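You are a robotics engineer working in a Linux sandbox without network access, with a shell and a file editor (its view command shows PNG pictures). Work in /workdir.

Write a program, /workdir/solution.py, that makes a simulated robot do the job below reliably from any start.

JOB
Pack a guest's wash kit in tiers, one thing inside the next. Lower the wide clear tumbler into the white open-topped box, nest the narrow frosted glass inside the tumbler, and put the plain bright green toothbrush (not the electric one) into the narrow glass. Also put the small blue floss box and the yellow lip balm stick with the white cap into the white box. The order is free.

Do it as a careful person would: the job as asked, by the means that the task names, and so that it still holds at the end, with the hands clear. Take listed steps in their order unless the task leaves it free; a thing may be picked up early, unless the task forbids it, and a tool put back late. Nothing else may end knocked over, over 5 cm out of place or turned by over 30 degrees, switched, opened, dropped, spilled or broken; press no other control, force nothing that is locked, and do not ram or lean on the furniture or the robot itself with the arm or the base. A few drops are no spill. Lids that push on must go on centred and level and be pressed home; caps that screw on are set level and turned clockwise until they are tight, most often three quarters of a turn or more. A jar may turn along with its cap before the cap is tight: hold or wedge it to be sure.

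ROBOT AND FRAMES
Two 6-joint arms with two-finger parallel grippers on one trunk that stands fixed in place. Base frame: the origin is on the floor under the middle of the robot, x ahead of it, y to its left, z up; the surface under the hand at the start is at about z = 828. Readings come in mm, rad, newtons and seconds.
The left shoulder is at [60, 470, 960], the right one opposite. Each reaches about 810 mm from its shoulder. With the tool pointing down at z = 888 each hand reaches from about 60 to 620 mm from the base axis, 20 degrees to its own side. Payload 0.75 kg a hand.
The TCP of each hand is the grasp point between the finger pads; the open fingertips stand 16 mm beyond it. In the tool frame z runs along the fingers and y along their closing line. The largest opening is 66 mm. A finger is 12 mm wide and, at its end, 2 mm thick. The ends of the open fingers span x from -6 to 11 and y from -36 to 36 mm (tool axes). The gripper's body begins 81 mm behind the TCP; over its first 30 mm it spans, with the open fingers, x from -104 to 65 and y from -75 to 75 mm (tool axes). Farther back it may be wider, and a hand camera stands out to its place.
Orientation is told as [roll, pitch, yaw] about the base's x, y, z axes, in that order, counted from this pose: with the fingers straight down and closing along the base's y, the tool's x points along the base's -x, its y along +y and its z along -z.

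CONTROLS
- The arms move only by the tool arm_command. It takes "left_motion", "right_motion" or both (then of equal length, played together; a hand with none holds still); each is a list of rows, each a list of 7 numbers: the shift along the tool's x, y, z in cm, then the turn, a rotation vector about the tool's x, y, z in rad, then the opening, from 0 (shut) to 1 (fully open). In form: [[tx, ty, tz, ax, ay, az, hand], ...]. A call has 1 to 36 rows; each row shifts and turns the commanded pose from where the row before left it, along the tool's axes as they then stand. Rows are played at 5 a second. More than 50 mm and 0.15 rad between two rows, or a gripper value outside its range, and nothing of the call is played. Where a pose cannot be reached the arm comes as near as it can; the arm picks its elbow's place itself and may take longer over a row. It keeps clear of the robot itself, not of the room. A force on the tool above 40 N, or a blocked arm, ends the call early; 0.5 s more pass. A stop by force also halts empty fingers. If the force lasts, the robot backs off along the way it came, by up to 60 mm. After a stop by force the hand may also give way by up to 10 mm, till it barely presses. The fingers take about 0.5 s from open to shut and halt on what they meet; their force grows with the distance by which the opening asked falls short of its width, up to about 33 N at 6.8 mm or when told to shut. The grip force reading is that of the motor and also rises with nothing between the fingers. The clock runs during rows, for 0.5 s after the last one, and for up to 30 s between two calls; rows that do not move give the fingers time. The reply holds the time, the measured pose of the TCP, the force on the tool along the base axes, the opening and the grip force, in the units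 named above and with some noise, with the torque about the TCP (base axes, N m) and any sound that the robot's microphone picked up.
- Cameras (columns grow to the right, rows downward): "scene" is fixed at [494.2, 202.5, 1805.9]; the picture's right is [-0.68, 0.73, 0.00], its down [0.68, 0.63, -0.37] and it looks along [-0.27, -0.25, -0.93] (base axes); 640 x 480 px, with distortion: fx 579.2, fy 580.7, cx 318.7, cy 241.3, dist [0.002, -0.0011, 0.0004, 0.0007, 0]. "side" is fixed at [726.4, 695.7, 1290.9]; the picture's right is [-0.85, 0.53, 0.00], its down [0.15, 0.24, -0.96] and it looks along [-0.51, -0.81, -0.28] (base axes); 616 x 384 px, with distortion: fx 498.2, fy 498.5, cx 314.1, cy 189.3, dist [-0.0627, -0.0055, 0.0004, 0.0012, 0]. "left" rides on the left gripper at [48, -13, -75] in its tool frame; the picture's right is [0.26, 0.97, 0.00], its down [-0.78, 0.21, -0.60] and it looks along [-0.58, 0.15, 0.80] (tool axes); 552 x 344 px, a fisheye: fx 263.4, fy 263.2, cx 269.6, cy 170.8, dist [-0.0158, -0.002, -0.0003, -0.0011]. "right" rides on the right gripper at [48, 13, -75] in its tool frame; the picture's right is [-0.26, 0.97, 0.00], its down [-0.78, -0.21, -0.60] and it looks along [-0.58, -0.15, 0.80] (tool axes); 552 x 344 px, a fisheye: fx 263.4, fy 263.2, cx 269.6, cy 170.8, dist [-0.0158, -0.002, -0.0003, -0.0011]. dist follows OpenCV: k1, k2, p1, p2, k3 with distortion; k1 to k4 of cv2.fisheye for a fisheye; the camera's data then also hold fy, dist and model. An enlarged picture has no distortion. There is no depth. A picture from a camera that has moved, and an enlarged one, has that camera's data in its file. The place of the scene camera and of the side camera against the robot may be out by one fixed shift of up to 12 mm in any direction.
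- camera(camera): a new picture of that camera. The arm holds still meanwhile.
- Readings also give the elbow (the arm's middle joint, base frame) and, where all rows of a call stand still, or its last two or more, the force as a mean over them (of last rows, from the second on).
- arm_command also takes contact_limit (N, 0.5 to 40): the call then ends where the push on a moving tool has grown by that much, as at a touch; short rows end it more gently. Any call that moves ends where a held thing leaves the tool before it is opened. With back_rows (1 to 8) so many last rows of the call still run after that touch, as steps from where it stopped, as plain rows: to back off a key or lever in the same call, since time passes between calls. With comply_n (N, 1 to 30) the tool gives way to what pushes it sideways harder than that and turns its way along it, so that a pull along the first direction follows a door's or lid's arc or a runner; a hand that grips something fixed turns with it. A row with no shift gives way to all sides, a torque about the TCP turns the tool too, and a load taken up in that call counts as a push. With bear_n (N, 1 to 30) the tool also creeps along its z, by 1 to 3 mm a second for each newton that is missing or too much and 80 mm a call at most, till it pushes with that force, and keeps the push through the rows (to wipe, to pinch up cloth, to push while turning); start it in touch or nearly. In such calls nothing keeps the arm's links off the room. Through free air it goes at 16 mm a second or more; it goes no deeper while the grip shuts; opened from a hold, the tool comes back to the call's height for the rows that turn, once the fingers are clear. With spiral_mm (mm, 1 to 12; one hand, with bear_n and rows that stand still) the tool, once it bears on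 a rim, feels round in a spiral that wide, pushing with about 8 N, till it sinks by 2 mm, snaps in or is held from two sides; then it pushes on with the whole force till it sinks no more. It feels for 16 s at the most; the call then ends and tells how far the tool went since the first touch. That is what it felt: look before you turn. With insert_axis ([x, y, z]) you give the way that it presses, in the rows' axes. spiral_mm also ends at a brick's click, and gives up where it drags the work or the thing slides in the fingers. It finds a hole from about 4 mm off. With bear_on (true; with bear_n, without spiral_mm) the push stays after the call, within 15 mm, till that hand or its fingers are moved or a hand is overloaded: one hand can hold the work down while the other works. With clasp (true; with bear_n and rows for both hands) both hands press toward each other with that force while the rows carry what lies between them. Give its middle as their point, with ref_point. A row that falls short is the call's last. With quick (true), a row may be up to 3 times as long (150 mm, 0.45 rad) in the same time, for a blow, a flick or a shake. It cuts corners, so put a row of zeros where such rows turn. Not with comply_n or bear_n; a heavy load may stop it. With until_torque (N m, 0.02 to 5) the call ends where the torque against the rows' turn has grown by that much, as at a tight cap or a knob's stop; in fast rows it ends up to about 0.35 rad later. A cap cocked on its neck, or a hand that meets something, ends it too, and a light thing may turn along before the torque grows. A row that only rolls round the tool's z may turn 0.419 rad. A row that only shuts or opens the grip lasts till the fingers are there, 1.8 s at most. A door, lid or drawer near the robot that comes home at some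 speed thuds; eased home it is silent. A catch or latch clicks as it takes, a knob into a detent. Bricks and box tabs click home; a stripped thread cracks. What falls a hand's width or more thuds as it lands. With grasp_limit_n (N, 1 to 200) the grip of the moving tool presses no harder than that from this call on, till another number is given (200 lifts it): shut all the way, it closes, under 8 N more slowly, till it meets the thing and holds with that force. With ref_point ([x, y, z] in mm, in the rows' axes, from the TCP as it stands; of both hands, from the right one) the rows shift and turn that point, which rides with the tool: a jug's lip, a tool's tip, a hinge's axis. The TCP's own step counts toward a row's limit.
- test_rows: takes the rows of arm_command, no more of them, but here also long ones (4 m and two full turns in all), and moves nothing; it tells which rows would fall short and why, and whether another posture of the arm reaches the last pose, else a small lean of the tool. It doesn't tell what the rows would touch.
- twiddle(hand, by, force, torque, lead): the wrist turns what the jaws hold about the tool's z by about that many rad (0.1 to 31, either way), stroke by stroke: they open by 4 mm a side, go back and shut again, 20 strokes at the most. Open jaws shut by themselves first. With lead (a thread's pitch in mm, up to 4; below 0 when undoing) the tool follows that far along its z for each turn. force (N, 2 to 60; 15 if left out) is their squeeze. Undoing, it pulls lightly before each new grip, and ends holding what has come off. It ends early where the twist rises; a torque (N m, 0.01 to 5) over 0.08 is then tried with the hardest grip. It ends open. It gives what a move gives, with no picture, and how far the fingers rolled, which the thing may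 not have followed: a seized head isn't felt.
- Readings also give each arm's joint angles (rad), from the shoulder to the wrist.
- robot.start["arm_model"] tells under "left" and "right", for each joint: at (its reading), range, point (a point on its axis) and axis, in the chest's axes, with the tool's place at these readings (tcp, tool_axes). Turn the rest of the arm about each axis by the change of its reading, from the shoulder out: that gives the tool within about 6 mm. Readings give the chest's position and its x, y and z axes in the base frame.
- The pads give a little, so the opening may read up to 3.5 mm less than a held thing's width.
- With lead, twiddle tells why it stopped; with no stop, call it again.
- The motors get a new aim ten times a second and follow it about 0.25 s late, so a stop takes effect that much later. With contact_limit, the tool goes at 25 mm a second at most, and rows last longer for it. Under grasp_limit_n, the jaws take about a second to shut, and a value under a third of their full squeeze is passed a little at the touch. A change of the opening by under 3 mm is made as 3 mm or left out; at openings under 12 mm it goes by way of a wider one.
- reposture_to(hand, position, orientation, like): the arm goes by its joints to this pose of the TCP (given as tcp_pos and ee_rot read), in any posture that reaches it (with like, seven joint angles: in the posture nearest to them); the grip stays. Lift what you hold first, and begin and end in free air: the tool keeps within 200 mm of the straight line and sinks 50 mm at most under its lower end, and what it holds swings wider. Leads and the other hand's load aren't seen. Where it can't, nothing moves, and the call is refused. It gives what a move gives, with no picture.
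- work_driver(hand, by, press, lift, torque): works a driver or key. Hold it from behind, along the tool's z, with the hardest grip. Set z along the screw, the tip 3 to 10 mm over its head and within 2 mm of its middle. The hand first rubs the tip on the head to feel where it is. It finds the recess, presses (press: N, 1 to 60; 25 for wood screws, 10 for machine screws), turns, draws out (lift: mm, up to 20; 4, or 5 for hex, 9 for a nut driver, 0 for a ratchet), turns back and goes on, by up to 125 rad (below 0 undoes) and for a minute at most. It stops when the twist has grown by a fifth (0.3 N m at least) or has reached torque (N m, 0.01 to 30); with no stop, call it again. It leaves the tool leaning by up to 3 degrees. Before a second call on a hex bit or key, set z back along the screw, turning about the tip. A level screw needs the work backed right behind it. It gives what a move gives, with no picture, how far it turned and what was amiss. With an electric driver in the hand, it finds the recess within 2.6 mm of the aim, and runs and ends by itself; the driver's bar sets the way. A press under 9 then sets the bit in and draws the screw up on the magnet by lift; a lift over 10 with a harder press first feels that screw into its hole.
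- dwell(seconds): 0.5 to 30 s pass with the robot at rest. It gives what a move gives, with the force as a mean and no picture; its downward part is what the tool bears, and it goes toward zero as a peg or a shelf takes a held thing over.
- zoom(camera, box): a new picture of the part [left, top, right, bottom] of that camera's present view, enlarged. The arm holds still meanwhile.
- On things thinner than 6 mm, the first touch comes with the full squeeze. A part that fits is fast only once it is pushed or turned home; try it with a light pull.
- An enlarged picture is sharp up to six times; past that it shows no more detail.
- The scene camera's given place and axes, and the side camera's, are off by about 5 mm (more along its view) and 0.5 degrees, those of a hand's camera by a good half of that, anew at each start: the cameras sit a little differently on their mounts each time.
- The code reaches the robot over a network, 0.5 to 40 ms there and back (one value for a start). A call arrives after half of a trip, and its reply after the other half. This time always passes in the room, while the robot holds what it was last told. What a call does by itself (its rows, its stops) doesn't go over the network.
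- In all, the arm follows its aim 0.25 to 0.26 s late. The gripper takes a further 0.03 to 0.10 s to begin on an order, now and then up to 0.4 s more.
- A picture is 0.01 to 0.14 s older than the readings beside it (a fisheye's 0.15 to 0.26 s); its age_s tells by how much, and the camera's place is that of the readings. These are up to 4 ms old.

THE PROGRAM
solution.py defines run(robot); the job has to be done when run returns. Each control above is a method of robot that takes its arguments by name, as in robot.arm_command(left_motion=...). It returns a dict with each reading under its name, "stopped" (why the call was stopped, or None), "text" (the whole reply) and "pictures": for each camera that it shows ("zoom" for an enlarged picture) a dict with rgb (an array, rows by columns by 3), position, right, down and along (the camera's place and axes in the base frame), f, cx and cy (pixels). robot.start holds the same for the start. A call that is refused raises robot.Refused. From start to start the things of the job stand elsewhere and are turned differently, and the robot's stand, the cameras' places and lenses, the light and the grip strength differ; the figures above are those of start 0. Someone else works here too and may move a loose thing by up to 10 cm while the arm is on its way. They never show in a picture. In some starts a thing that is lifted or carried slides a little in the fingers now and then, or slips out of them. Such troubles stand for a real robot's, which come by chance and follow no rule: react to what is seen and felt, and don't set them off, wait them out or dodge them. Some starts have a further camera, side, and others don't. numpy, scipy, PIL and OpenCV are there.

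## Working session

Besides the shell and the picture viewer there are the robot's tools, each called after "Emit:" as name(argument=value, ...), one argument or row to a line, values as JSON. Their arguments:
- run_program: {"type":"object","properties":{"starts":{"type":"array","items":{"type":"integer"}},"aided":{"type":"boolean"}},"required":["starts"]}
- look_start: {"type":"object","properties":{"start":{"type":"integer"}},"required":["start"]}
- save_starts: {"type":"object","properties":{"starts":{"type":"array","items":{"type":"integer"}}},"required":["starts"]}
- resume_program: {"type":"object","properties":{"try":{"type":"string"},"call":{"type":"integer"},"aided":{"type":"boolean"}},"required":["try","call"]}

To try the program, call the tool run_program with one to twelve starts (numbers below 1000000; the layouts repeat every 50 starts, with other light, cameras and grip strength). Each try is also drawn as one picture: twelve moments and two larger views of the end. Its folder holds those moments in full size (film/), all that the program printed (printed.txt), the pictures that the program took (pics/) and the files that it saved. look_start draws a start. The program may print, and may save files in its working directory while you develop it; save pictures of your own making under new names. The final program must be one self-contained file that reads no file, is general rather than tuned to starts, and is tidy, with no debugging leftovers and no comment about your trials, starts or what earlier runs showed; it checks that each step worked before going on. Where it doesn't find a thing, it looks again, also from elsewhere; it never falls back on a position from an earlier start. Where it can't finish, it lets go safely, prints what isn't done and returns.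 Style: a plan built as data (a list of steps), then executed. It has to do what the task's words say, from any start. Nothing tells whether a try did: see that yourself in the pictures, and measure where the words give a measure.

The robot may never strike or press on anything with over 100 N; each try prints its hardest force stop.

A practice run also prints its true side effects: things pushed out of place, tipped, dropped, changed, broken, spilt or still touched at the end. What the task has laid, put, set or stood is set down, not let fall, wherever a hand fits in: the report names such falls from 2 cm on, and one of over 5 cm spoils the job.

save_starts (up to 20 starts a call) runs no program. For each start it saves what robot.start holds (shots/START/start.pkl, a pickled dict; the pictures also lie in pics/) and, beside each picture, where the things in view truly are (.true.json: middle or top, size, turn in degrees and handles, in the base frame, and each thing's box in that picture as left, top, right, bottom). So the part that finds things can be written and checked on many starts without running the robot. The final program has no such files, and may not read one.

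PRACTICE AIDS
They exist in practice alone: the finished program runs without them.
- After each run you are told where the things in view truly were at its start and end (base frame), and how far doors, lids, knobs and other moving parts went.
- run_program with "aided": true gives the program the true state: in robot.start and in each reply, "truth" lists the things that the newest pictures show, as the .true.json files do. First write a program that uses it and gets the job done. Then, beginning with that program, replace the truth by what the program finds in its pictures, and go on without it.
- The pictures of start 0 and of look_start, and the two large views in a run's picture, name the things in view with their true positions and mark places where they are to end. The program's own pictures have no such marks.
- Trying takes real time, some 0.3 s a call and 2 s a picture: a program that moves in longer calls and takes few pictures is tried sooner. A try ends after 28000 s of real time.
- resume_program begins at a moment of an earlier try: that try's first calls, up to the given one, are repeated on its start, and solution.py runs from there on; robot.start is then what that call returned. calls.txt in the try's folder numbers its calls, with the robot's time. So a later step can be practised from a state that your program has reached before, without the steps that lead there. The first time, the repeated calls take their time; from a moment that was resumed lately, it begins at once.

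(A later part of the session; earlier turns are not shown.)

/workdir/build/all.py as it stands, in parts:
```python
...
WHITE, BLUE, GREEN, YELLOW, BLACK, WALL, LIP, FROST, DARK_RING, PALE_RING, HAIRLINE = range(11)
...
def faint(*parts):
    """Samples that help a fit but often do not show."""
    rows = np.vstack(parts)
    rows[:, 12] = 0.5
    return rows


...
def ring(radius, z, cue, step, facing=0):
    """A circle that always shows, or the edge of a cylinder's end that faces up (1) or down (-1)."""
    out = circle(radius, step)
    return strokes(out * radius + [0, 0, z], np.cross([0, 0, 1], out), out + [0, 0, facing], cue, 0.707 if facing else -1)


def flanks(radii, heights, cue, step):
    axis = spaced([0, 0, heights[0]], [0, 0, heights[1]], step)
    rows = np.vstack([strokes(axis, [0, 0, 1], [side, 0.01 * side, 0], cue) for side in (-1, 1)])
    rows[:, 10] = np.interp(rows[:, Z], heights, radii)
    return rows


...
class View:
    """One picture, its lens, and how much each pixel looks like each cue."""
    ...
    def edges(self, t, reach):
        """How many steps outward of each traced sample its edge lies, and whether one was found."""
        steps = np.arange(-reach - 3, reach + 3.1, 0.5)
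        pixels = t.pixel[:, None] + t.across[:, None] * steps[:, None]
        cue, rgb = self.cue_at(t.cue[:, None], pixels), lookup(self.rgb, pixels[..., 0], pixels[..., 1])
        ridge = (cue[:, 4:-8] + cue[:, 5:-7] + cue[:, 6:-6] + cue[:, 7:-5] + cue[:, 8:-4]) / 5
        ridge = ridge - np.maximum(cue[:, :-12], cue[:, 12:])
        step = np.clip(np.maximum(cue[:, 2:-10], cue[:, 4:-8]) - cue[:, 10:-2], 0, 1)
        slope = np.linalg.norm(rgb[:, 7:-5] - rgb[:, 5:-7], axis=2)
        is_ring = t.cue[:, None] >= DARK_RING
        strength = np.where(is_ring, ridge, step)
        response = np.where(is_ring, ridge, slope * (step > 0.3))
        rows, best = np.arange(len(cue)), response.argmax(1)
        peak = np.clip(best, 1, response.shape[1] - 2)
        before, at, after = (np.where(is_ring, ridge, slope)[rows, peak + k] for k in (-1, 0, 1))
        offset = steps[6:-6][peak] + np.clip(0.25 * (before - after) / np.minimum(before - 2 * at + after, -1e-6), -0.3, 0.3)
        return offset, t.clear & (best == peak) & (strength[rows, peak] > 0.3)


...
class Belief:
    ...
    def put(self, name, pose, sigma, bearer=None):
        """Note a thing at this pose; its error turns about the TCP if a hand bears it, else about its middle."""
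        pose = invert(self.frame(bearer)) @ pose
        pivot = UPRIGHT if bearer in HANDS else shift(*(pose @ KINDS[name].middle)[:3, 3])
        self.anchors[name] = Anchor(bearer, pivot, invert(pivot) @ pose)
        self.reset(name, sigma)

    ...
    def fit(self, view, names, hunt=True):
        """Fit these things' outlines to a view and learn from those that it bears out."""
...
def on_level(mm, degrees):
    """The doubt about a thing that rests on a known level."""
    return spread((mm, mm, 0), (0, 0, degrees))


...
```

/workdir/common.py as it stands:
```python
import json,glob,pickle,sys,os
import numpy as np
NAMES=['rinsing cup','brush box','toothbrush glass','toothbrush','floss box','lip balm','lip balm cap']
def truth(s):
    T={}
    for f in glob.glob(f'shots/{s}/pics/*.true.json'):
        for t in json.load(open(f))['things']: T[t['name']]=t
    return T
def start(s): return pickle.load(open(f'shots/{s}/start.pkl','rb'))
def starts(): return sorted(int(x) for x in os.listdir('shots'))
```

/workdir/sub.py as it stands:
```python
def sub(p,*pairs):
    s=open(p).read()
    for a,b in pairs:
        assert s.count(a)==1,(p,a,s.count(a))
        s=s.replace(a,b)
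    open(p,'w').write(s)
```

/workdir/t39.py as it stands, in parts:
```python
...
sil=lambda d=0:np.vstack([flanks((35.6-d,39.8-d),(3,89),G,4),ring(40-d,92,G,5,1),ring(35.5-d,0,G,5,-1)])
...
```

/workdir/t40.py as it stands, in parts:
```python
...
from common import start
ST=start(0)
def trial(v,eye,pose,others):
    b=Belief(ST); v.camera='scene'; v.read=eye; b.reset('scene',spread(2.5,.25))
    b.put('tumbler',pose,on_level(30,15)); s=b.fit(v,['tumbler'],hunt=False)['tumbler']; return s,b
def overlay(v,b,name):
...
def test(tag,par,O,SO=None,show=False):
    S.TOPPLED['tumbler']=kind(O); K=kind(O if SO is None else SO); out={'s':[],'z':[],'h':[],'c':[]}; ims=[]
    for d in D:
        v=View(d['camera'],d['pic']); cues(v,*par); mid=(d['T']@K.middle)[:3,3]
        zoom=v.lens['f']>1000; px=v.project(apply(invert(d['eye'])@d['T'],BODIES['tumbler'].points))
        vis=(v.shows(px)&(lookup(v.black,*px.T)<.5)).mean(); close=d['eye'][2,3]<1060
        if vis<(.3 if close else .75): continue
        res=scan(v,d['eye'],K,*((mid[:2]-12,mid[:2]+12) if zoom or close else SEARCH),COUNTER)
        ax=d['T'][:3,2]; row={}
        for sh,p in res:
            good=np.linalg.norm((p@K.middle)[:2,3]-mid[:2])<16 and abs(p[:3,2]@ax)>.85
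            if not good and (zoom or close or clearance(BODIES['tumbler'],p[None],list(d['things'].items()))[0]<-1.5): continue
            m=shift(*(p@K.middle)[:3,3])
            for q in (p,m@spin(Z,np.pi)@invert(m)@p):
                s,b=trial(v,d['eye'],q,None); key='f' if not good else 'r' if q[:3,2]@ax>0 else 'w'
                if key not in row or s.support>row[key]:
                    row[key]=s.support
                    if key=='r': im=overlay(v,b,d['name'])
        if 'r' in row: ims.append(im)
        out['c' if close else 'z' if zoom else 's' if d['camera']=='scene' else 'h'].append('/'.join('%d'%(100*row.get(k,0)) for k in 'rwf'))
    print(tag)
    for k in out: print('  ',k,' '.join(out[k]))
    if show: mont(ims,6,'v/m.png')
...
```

View /workdir/v/m.png

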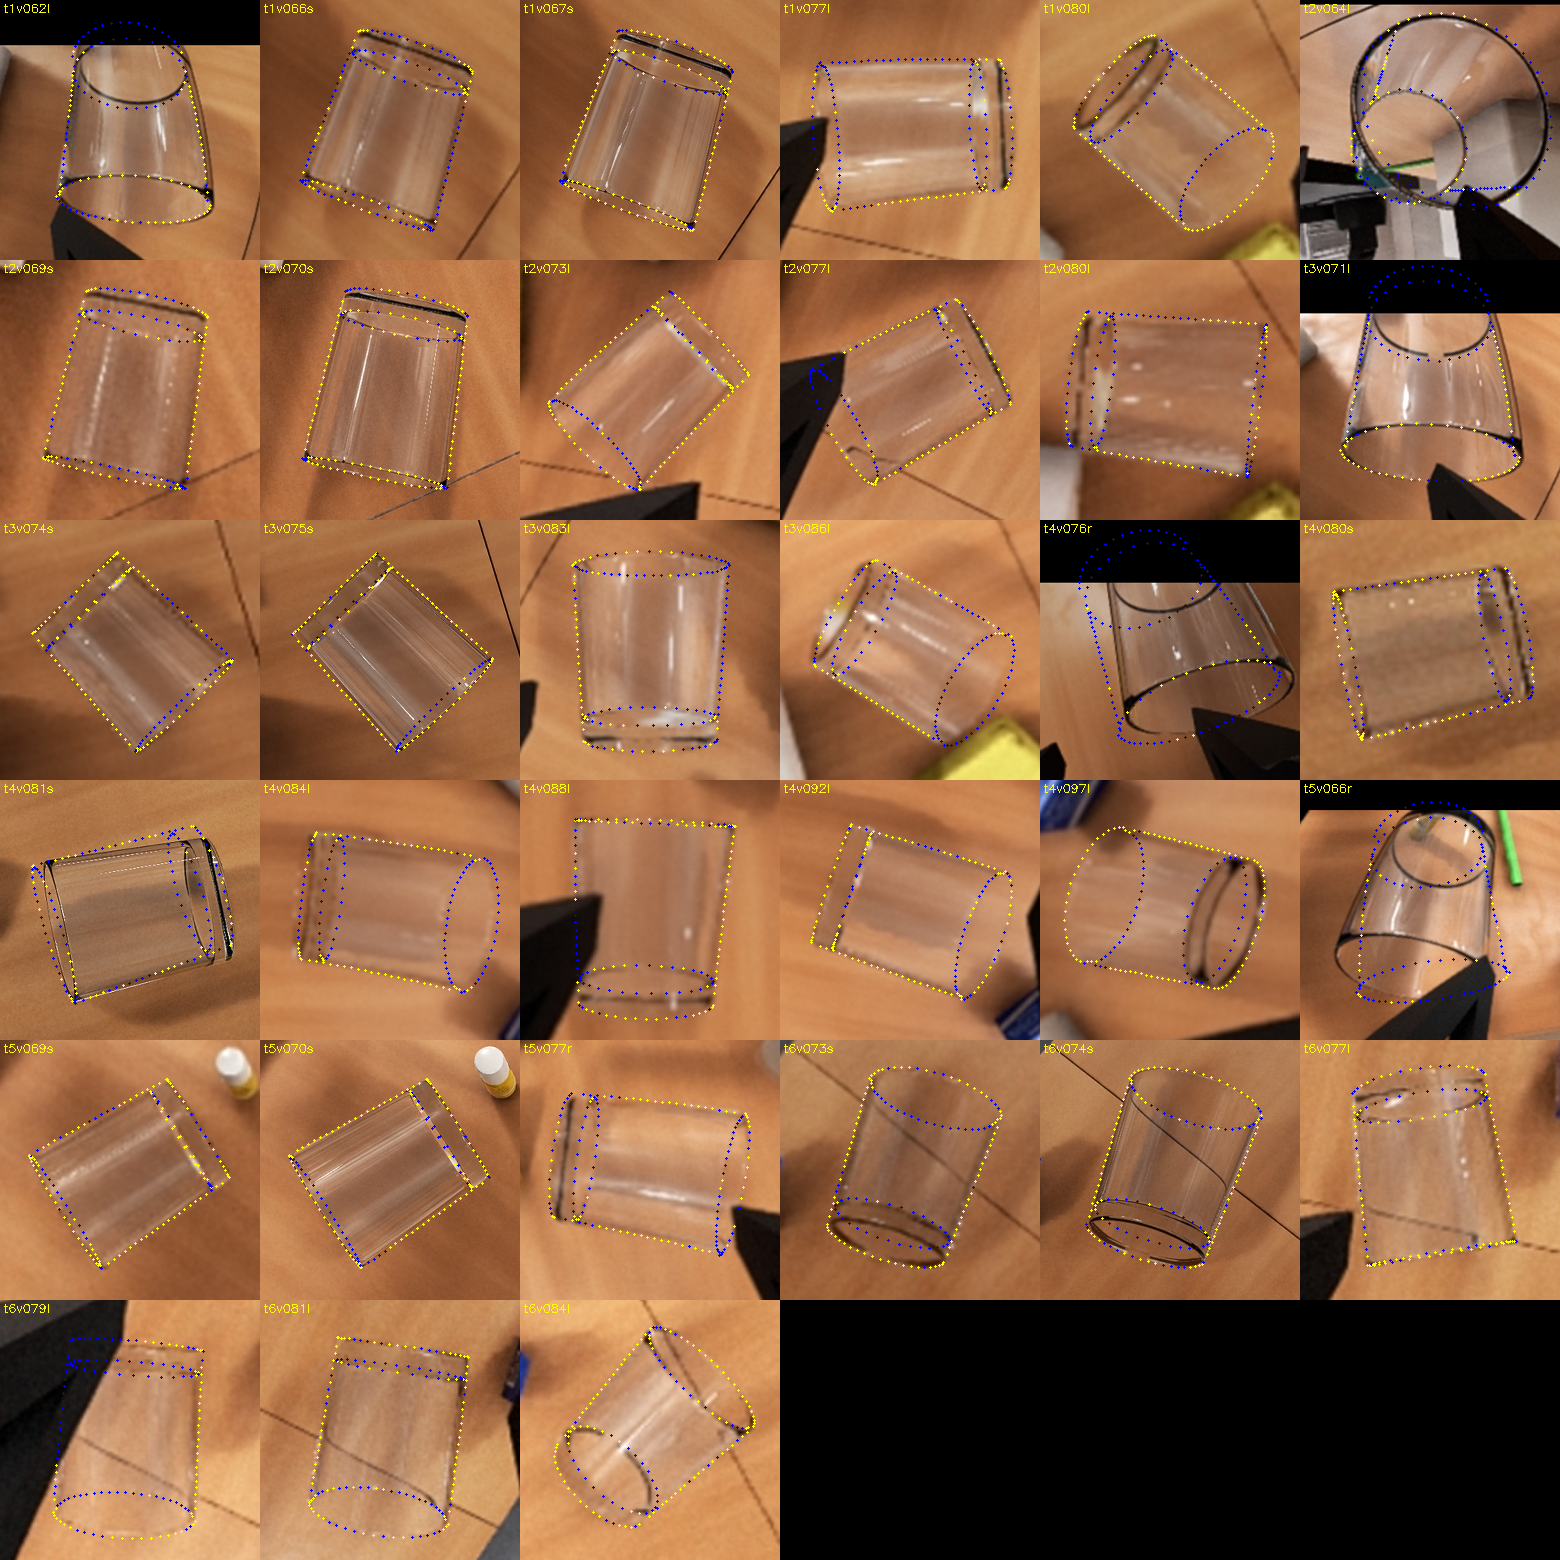

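```bash
cd /workdir; python3 - <<'E'
from sub import sub
sub('t40.py',("b.put('tumbler',pose,on_level(30,15)); s=b.fit(v,['tumbler'],hunt=False)['tumbler']","b.put('tumbler',pose,on_level(*SIG)); s=b.fit(v,['tumbler'],hunt=HUNT)['tumbler']"),
("ST=start(0)","ST=start(0); SIG=(5,5); HUNT=True"),
("        ax=d['T'][:3,2]; row={}","        ax=d['T'][:3,2]; row={}\n        if close: res=[(1,d['things']['tumbler'])]"),
("<16 and abs(p[:3,2]@ax)>.85","<16 and abs(p[:3,2]@ax)>.85 or close"))
E
cat > t41.py <<'E'
from t40 import *
import t40
H=HAIRLINE
test('lines',(.04,1,.015),np.vstack([flanks((35.3,39),(14,89),H,4),ring(38.8,92,H,5),faint(ring(34.5,12,H,7))]),sil(),True)
test('lines .008',(.04,1,.008),np.vstack([flanks((35.3,39),(14,89),H,4),ring(38.8,92,H,5),faint(ring(34.5,12,H,7))]),sil())
test('half',(.04,1,.008),np.vstack([flanks((35.3,39),(14,89),H,4),ring(39,92,H,5,1),faint(ring(38.5,92,H,5,-1),ring(34.5,12,H,7))]),sil())
test('mix',(.04,1,.015),np.vstack([flanks((35.3,39),(14,89),H,4),ring(40,92,G,5,1),faint(ring(38.5,92,H,5,-1),ring(34.5,12,H,7),ring(35.5,0,G,5,-1))]),sil())
test('sil',(.04,1,.015),np.vstack([sil(),faint(ring(38.5,92,H,5,-1),ring(34.5,12,H,7))]),sil())
E
python3 t41.py
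```

```text
lines
   s 47/42/29 44/32/43 57/33/33 64/55/58 55/55/12 39/48/33
   z 66/41/0 62/42/0 34/29/0 75/24/0 44/32/0 68/34/0
   h 29/39/41 17/20/35 39/44/57 46/38/2 40/56/35 47/37/8 17/19/48 40/28/13 55/34/23 43/36/0 40/48/34 32/40/10 72/29/60 56/50/47 45/41/4 34/33/35
   c 72/18/0 48/48/0 38/13/0 38/40/0 64/40/0 48/47/0
lines .008
   s 47/42/36 44/34/44 58/32/40 66/56/41 56/55/24 40/48/37
   z 68/42/0 63/43/0 35/33/0 75/29/0 44/33/0 75/35/0
   h 30/43/48 20/21/35 44/52/42 46/43/11 45/57/38 48/41/39 24/24/50 43/33/27 56/32/31 51/34/0 44/48/34 29/49/19 74/34/59 65/53/47 48/40/32 40/36/37
   c 68/41/0 48/52/0 41/14/0 38/51/0 65/28/0 48/42/0
half
   s 57/49/30 50/55/46 69/44/58 79/66/44 60/62/41 38/55/53
   z 55/44/0 53/44/0 40/39/0 74/20/0 59/42/0 75/52/0
   h 44/53/55 22/29/39 55/61/55 48/38/8 42/52/33 60/48/43 26/30/40 41/40/22 50/47/23 55/40/0 40/58/45 48/48/20 70/39/50 81/65/42 51/49/28 37/34/36
   c 71/47/0 52/33/0 31/21/0 36/57/0 61/41/0 27/50/0
mix
   s 53/54/57 62/64/61 76/56/50 78/59/31 74/57/36 60/63/58
   z 67/53/0 53/43/0 46/34/0 70/27/0 56/37/0 73/47/0
   h 47/47/44 44/41/44 49/52/56 47/46/18 46/35/54 72/47/23 44/44/50 44/35/31 50/32/31 40/52/0 68/55/70 43/42/21 65/40/62 80/66/52 50/56/24 52/50/35
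   c 73/29/0 34/24/0 41/5/0 45/53/0 68/45/0 52/27/0
sil
   s 51/58/61 76/63/65 77/63/52 56/59/50 85/45/70 88/72/85
   z 81/50/0 79/61/0 90/38/0 76/62/0 90/43/0 81/47/0
   h 47/51/42 91/76/90 90/56/52 86/50/51 70/51/62 28/51/48 69/47/48 65/65/52 78/56/50 82/61/0 90/58/91 75/44/33 80/51/59 74/59/56 73/49/55 83/67/40
   c 70/54/0 42/45/0 40/43/0 61/29/0 59/48/0 59/38/0
```

View /workdir/v/m.png

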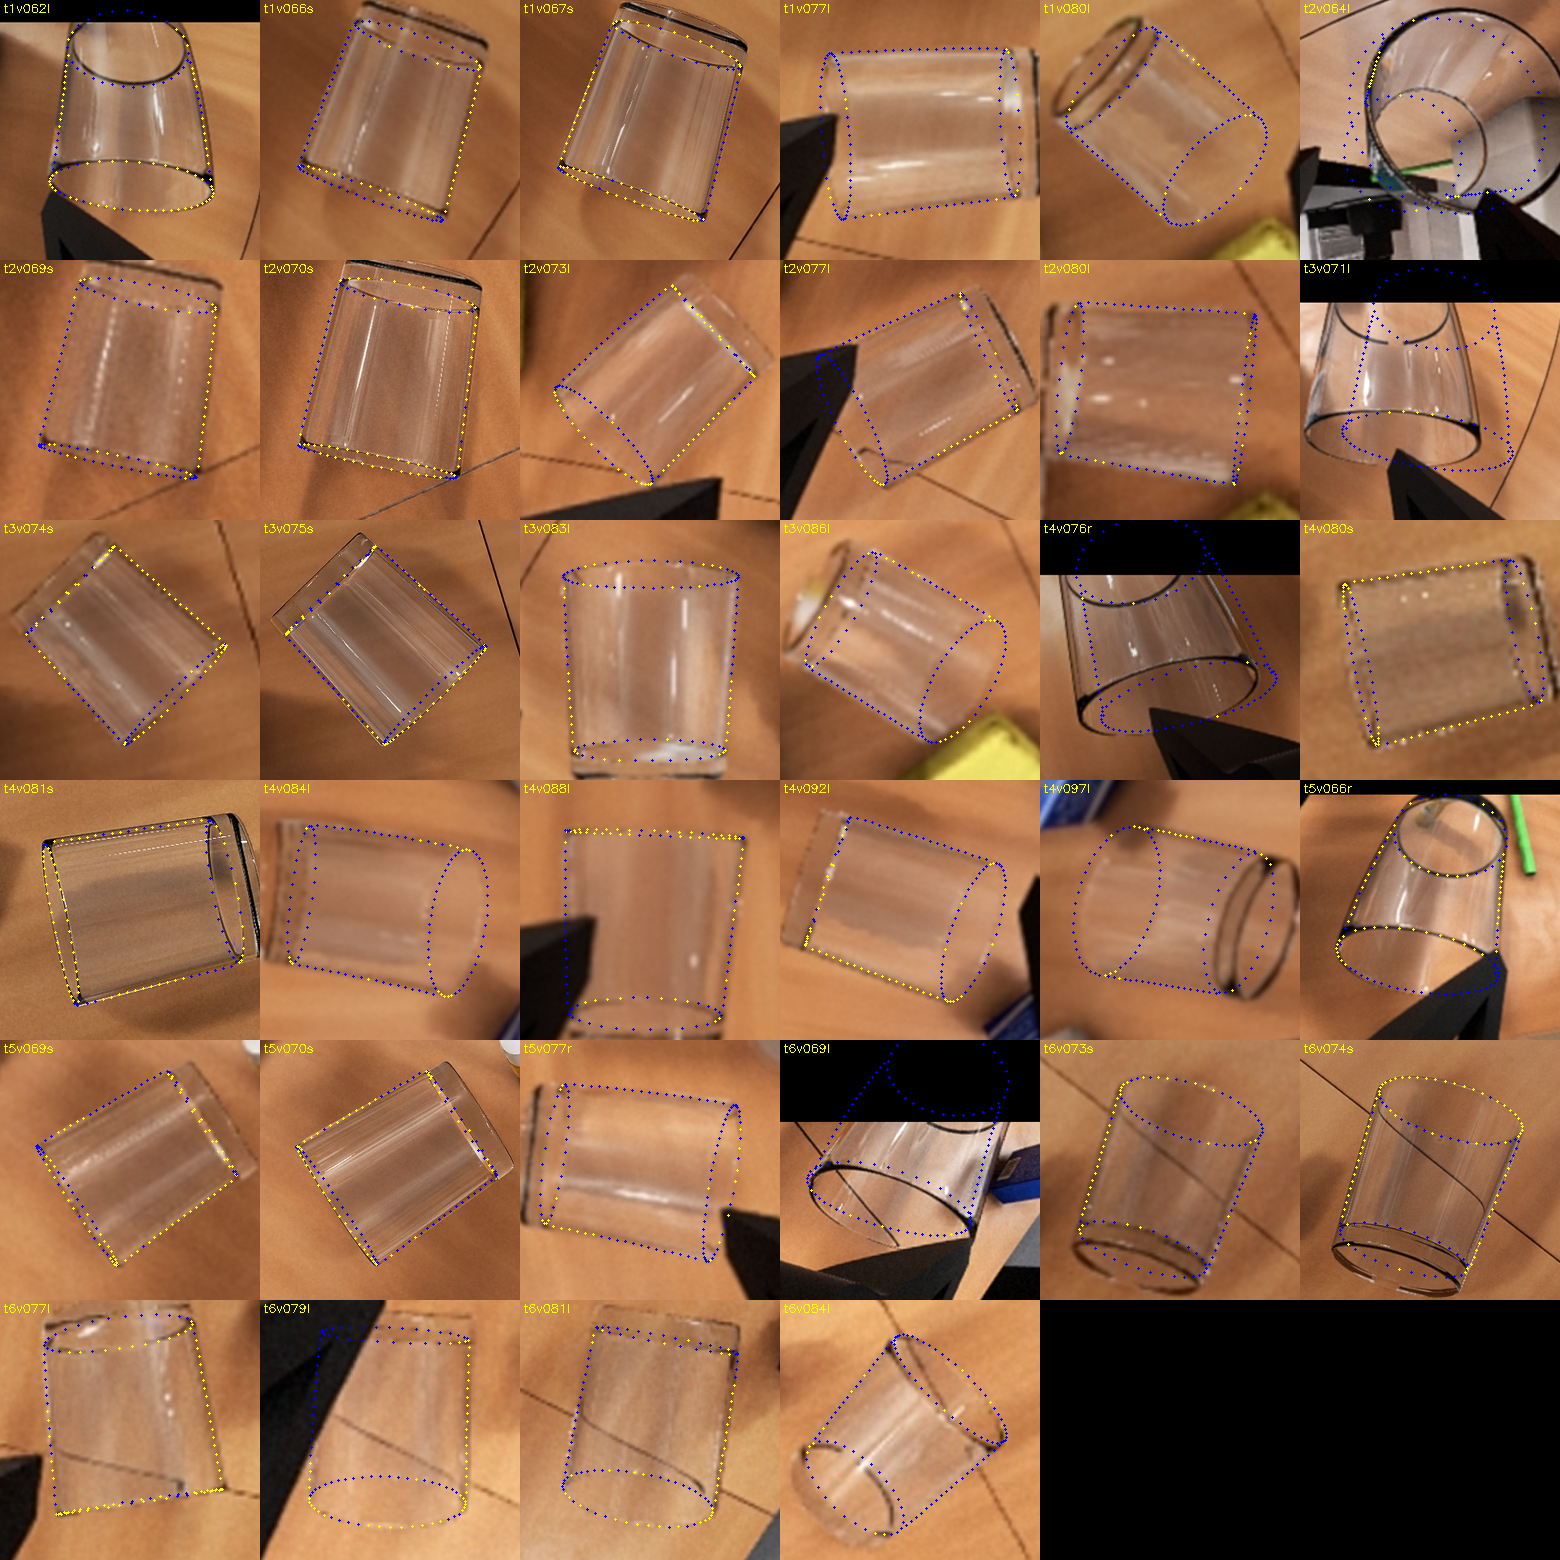

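```bash
cd /workdir; python3 - <<'E'
from sub import sub
sub('t40.py',("s,b=trial(v,d['eye'],q,None)","s,b=trial(v,d['eye'],q,close)"),("on_level(*SIG)","on_level(*((10,10) if others else SIG))"))
E
cat > t41.py <<'E'
from t40 import *
import t40,inspect,textwrap
H=HAIRLINE
O=lambda d:np.vstack([sil(d),faint(ring(38.5,91.5,DARK_RING,4))])
test('sil+ring',(.04,1,.015),O(0),sil())
src=textwrap.dedent(inspect.getsource(View.edges)).replace("    is_ring =","    slope=np.where(t.cue[:,None]==LIP,cue[:,5:-7]-cue[:,7:-5],slope)\n    is_ring =")
exec(src,S.__dict__); View.edges=S.edges
for par in ((.04,1,.015),(.04,.7,.02),(.03,1.5,.01)):
  for d in (0,-1): test(f'own {par} {d}',par,O(d),sil(),par[1]==1 and d==-1)
E
python3 t41.py
```

```text
sil+ring
   s 43/67/61 73/61/59 78/61/53 59/54/56 83/57/69 86/69/84
   z 79/56/0 72/62/0 84/32/0 71/65/0 86/35/0 82/41/0
   h 48/53/53 88/63/91 86/55/56 82/56/49 70/47/63 47/51/53 67/52/49 67/65/51 76/61/52 77/63/0 91/69/69 75/58/39 81/42/56 69/59/54 75/48/43 83/68/44
   c 39/49/0 49/47/0 47/50/0 56/58/0 74/52/0 50/41/0
own (0.04, 1, 0.015) 0
   s 73/56/61 76/63/64 84/52/54 67/55/56 92/63/63 85/73/84
   z 77/53/0 73/55/0 72/41/0 79/52/0 85/38/0 86/34/0
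   h 31/45/48 94/61/94 88/51/53 82/49/53 82/60/58 75/42/51 70/54/52 63/55/46 78/56/62 81/60/0 63/57/64 67/50/41 68/46/54 62/55/52 71/42/45 73/66/46
   c 55/47/0 47/37/0 44/47/0 38/64/0 77/44/0 47/35/0
own (0.04, 1, 0.015) -1
   s 60/55/61 71/61/61 83/47/51 67/64/59 84/56/67 82/71/80
   z 73/47/0 81/47/0 69/41/0 39/53/0 41/36/0 61/41/0
   h 33/51/52 91/60/94 56/48/45 53/48/51 78/64/55 62/38/50 78/56/48 68/50/46 77/40/63 61/51/0 56/58/58 70/51/36 53/46/50 54/56/55 56/38/46 64/64/46
   c 37/43/0 50/28/0 53/51/0 35/57/0 45/52/0 38/55/0
own (0.04, 0.7, 0.02) 0
   s 78/54/64 81/56/63 79/54/52 74/61/57 93/58/60 89/72/82
   z 78/55/0 80/55/0 73/37/0 85/61/0 83/38/0 86/36/0
   h 50/45/53 87/57/68 90/53/50 85/48/42 83/57/50 68/43/54 68/56/68 72/50/48 83/63/59 85/57/82 34/56/60 52/44/40 70/53/55 50/55/46 70/42/46 72/64/47
   c 56/64/0 33/26/0 58/56/0 54/55/0 80/47/0 65/44/0
own (0.04, 0.7, 0.02) -1
   s 51/56/64 79/51/64 75/43/59 77/58/59 86/53/66 72/73/73
   z 71/46/0 84/42/0 72/33/0 31/51/0 40/38/0 64/40/0
   h 37/40/41 88/53/78 67/47/51 32/46/45 83/58/53 60/40/52 76/56/80 54/55/52 68/57/59 53/50/54 38/63/53 67/51/30 50/44/53 41/53/46 48/56/45 67/62/43
   c 65/39/0 49/31/0 61/46/0 35/50/0 59/50/0 38/43/0
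own (0.03, 1.5, 0.01) 0
   s 76/61/64 75/70/64 88/57/64 62/60/58 88/58/70 85/70/73
   z 77/63/0 75/57/0 73/41/0 75/50/0 80/46/0 86/53/0
   h 34/49/66 97/61/97 84/46/50 85/42/53 84/60/54 78/39/57 65/55/56 69/46/54 73/51/68 85/60/0 81/52/60 74/43/46 69/35/56 71/57/51 61/50/51 78/67/51
   c 54/46/0 52/44/0 43/58/0 50/60/0 72/50/0 43/40/0
own (0.03, 1.5, 0.01) -1
   s 56/56/55 72/63/59 84/52/71 67/62/56 82/60/64 84/71/54
   z 78/55/0 72/51/0 69/38/0 55/54/0 45/40/0 61/51/0
   h 32/60/58 92/61/95 50/48/53 57/48/53 78/61/53 63/43/55 73/46/51 69/51/55 80/55/61 71/64/0 68/61/62 73/48/48 60/43/51 73/54/58 60/42/52 70/67/46
   c 52/36/0 49/40/0 51/56/0 29/50/0 47/51/0 35/53/0
```

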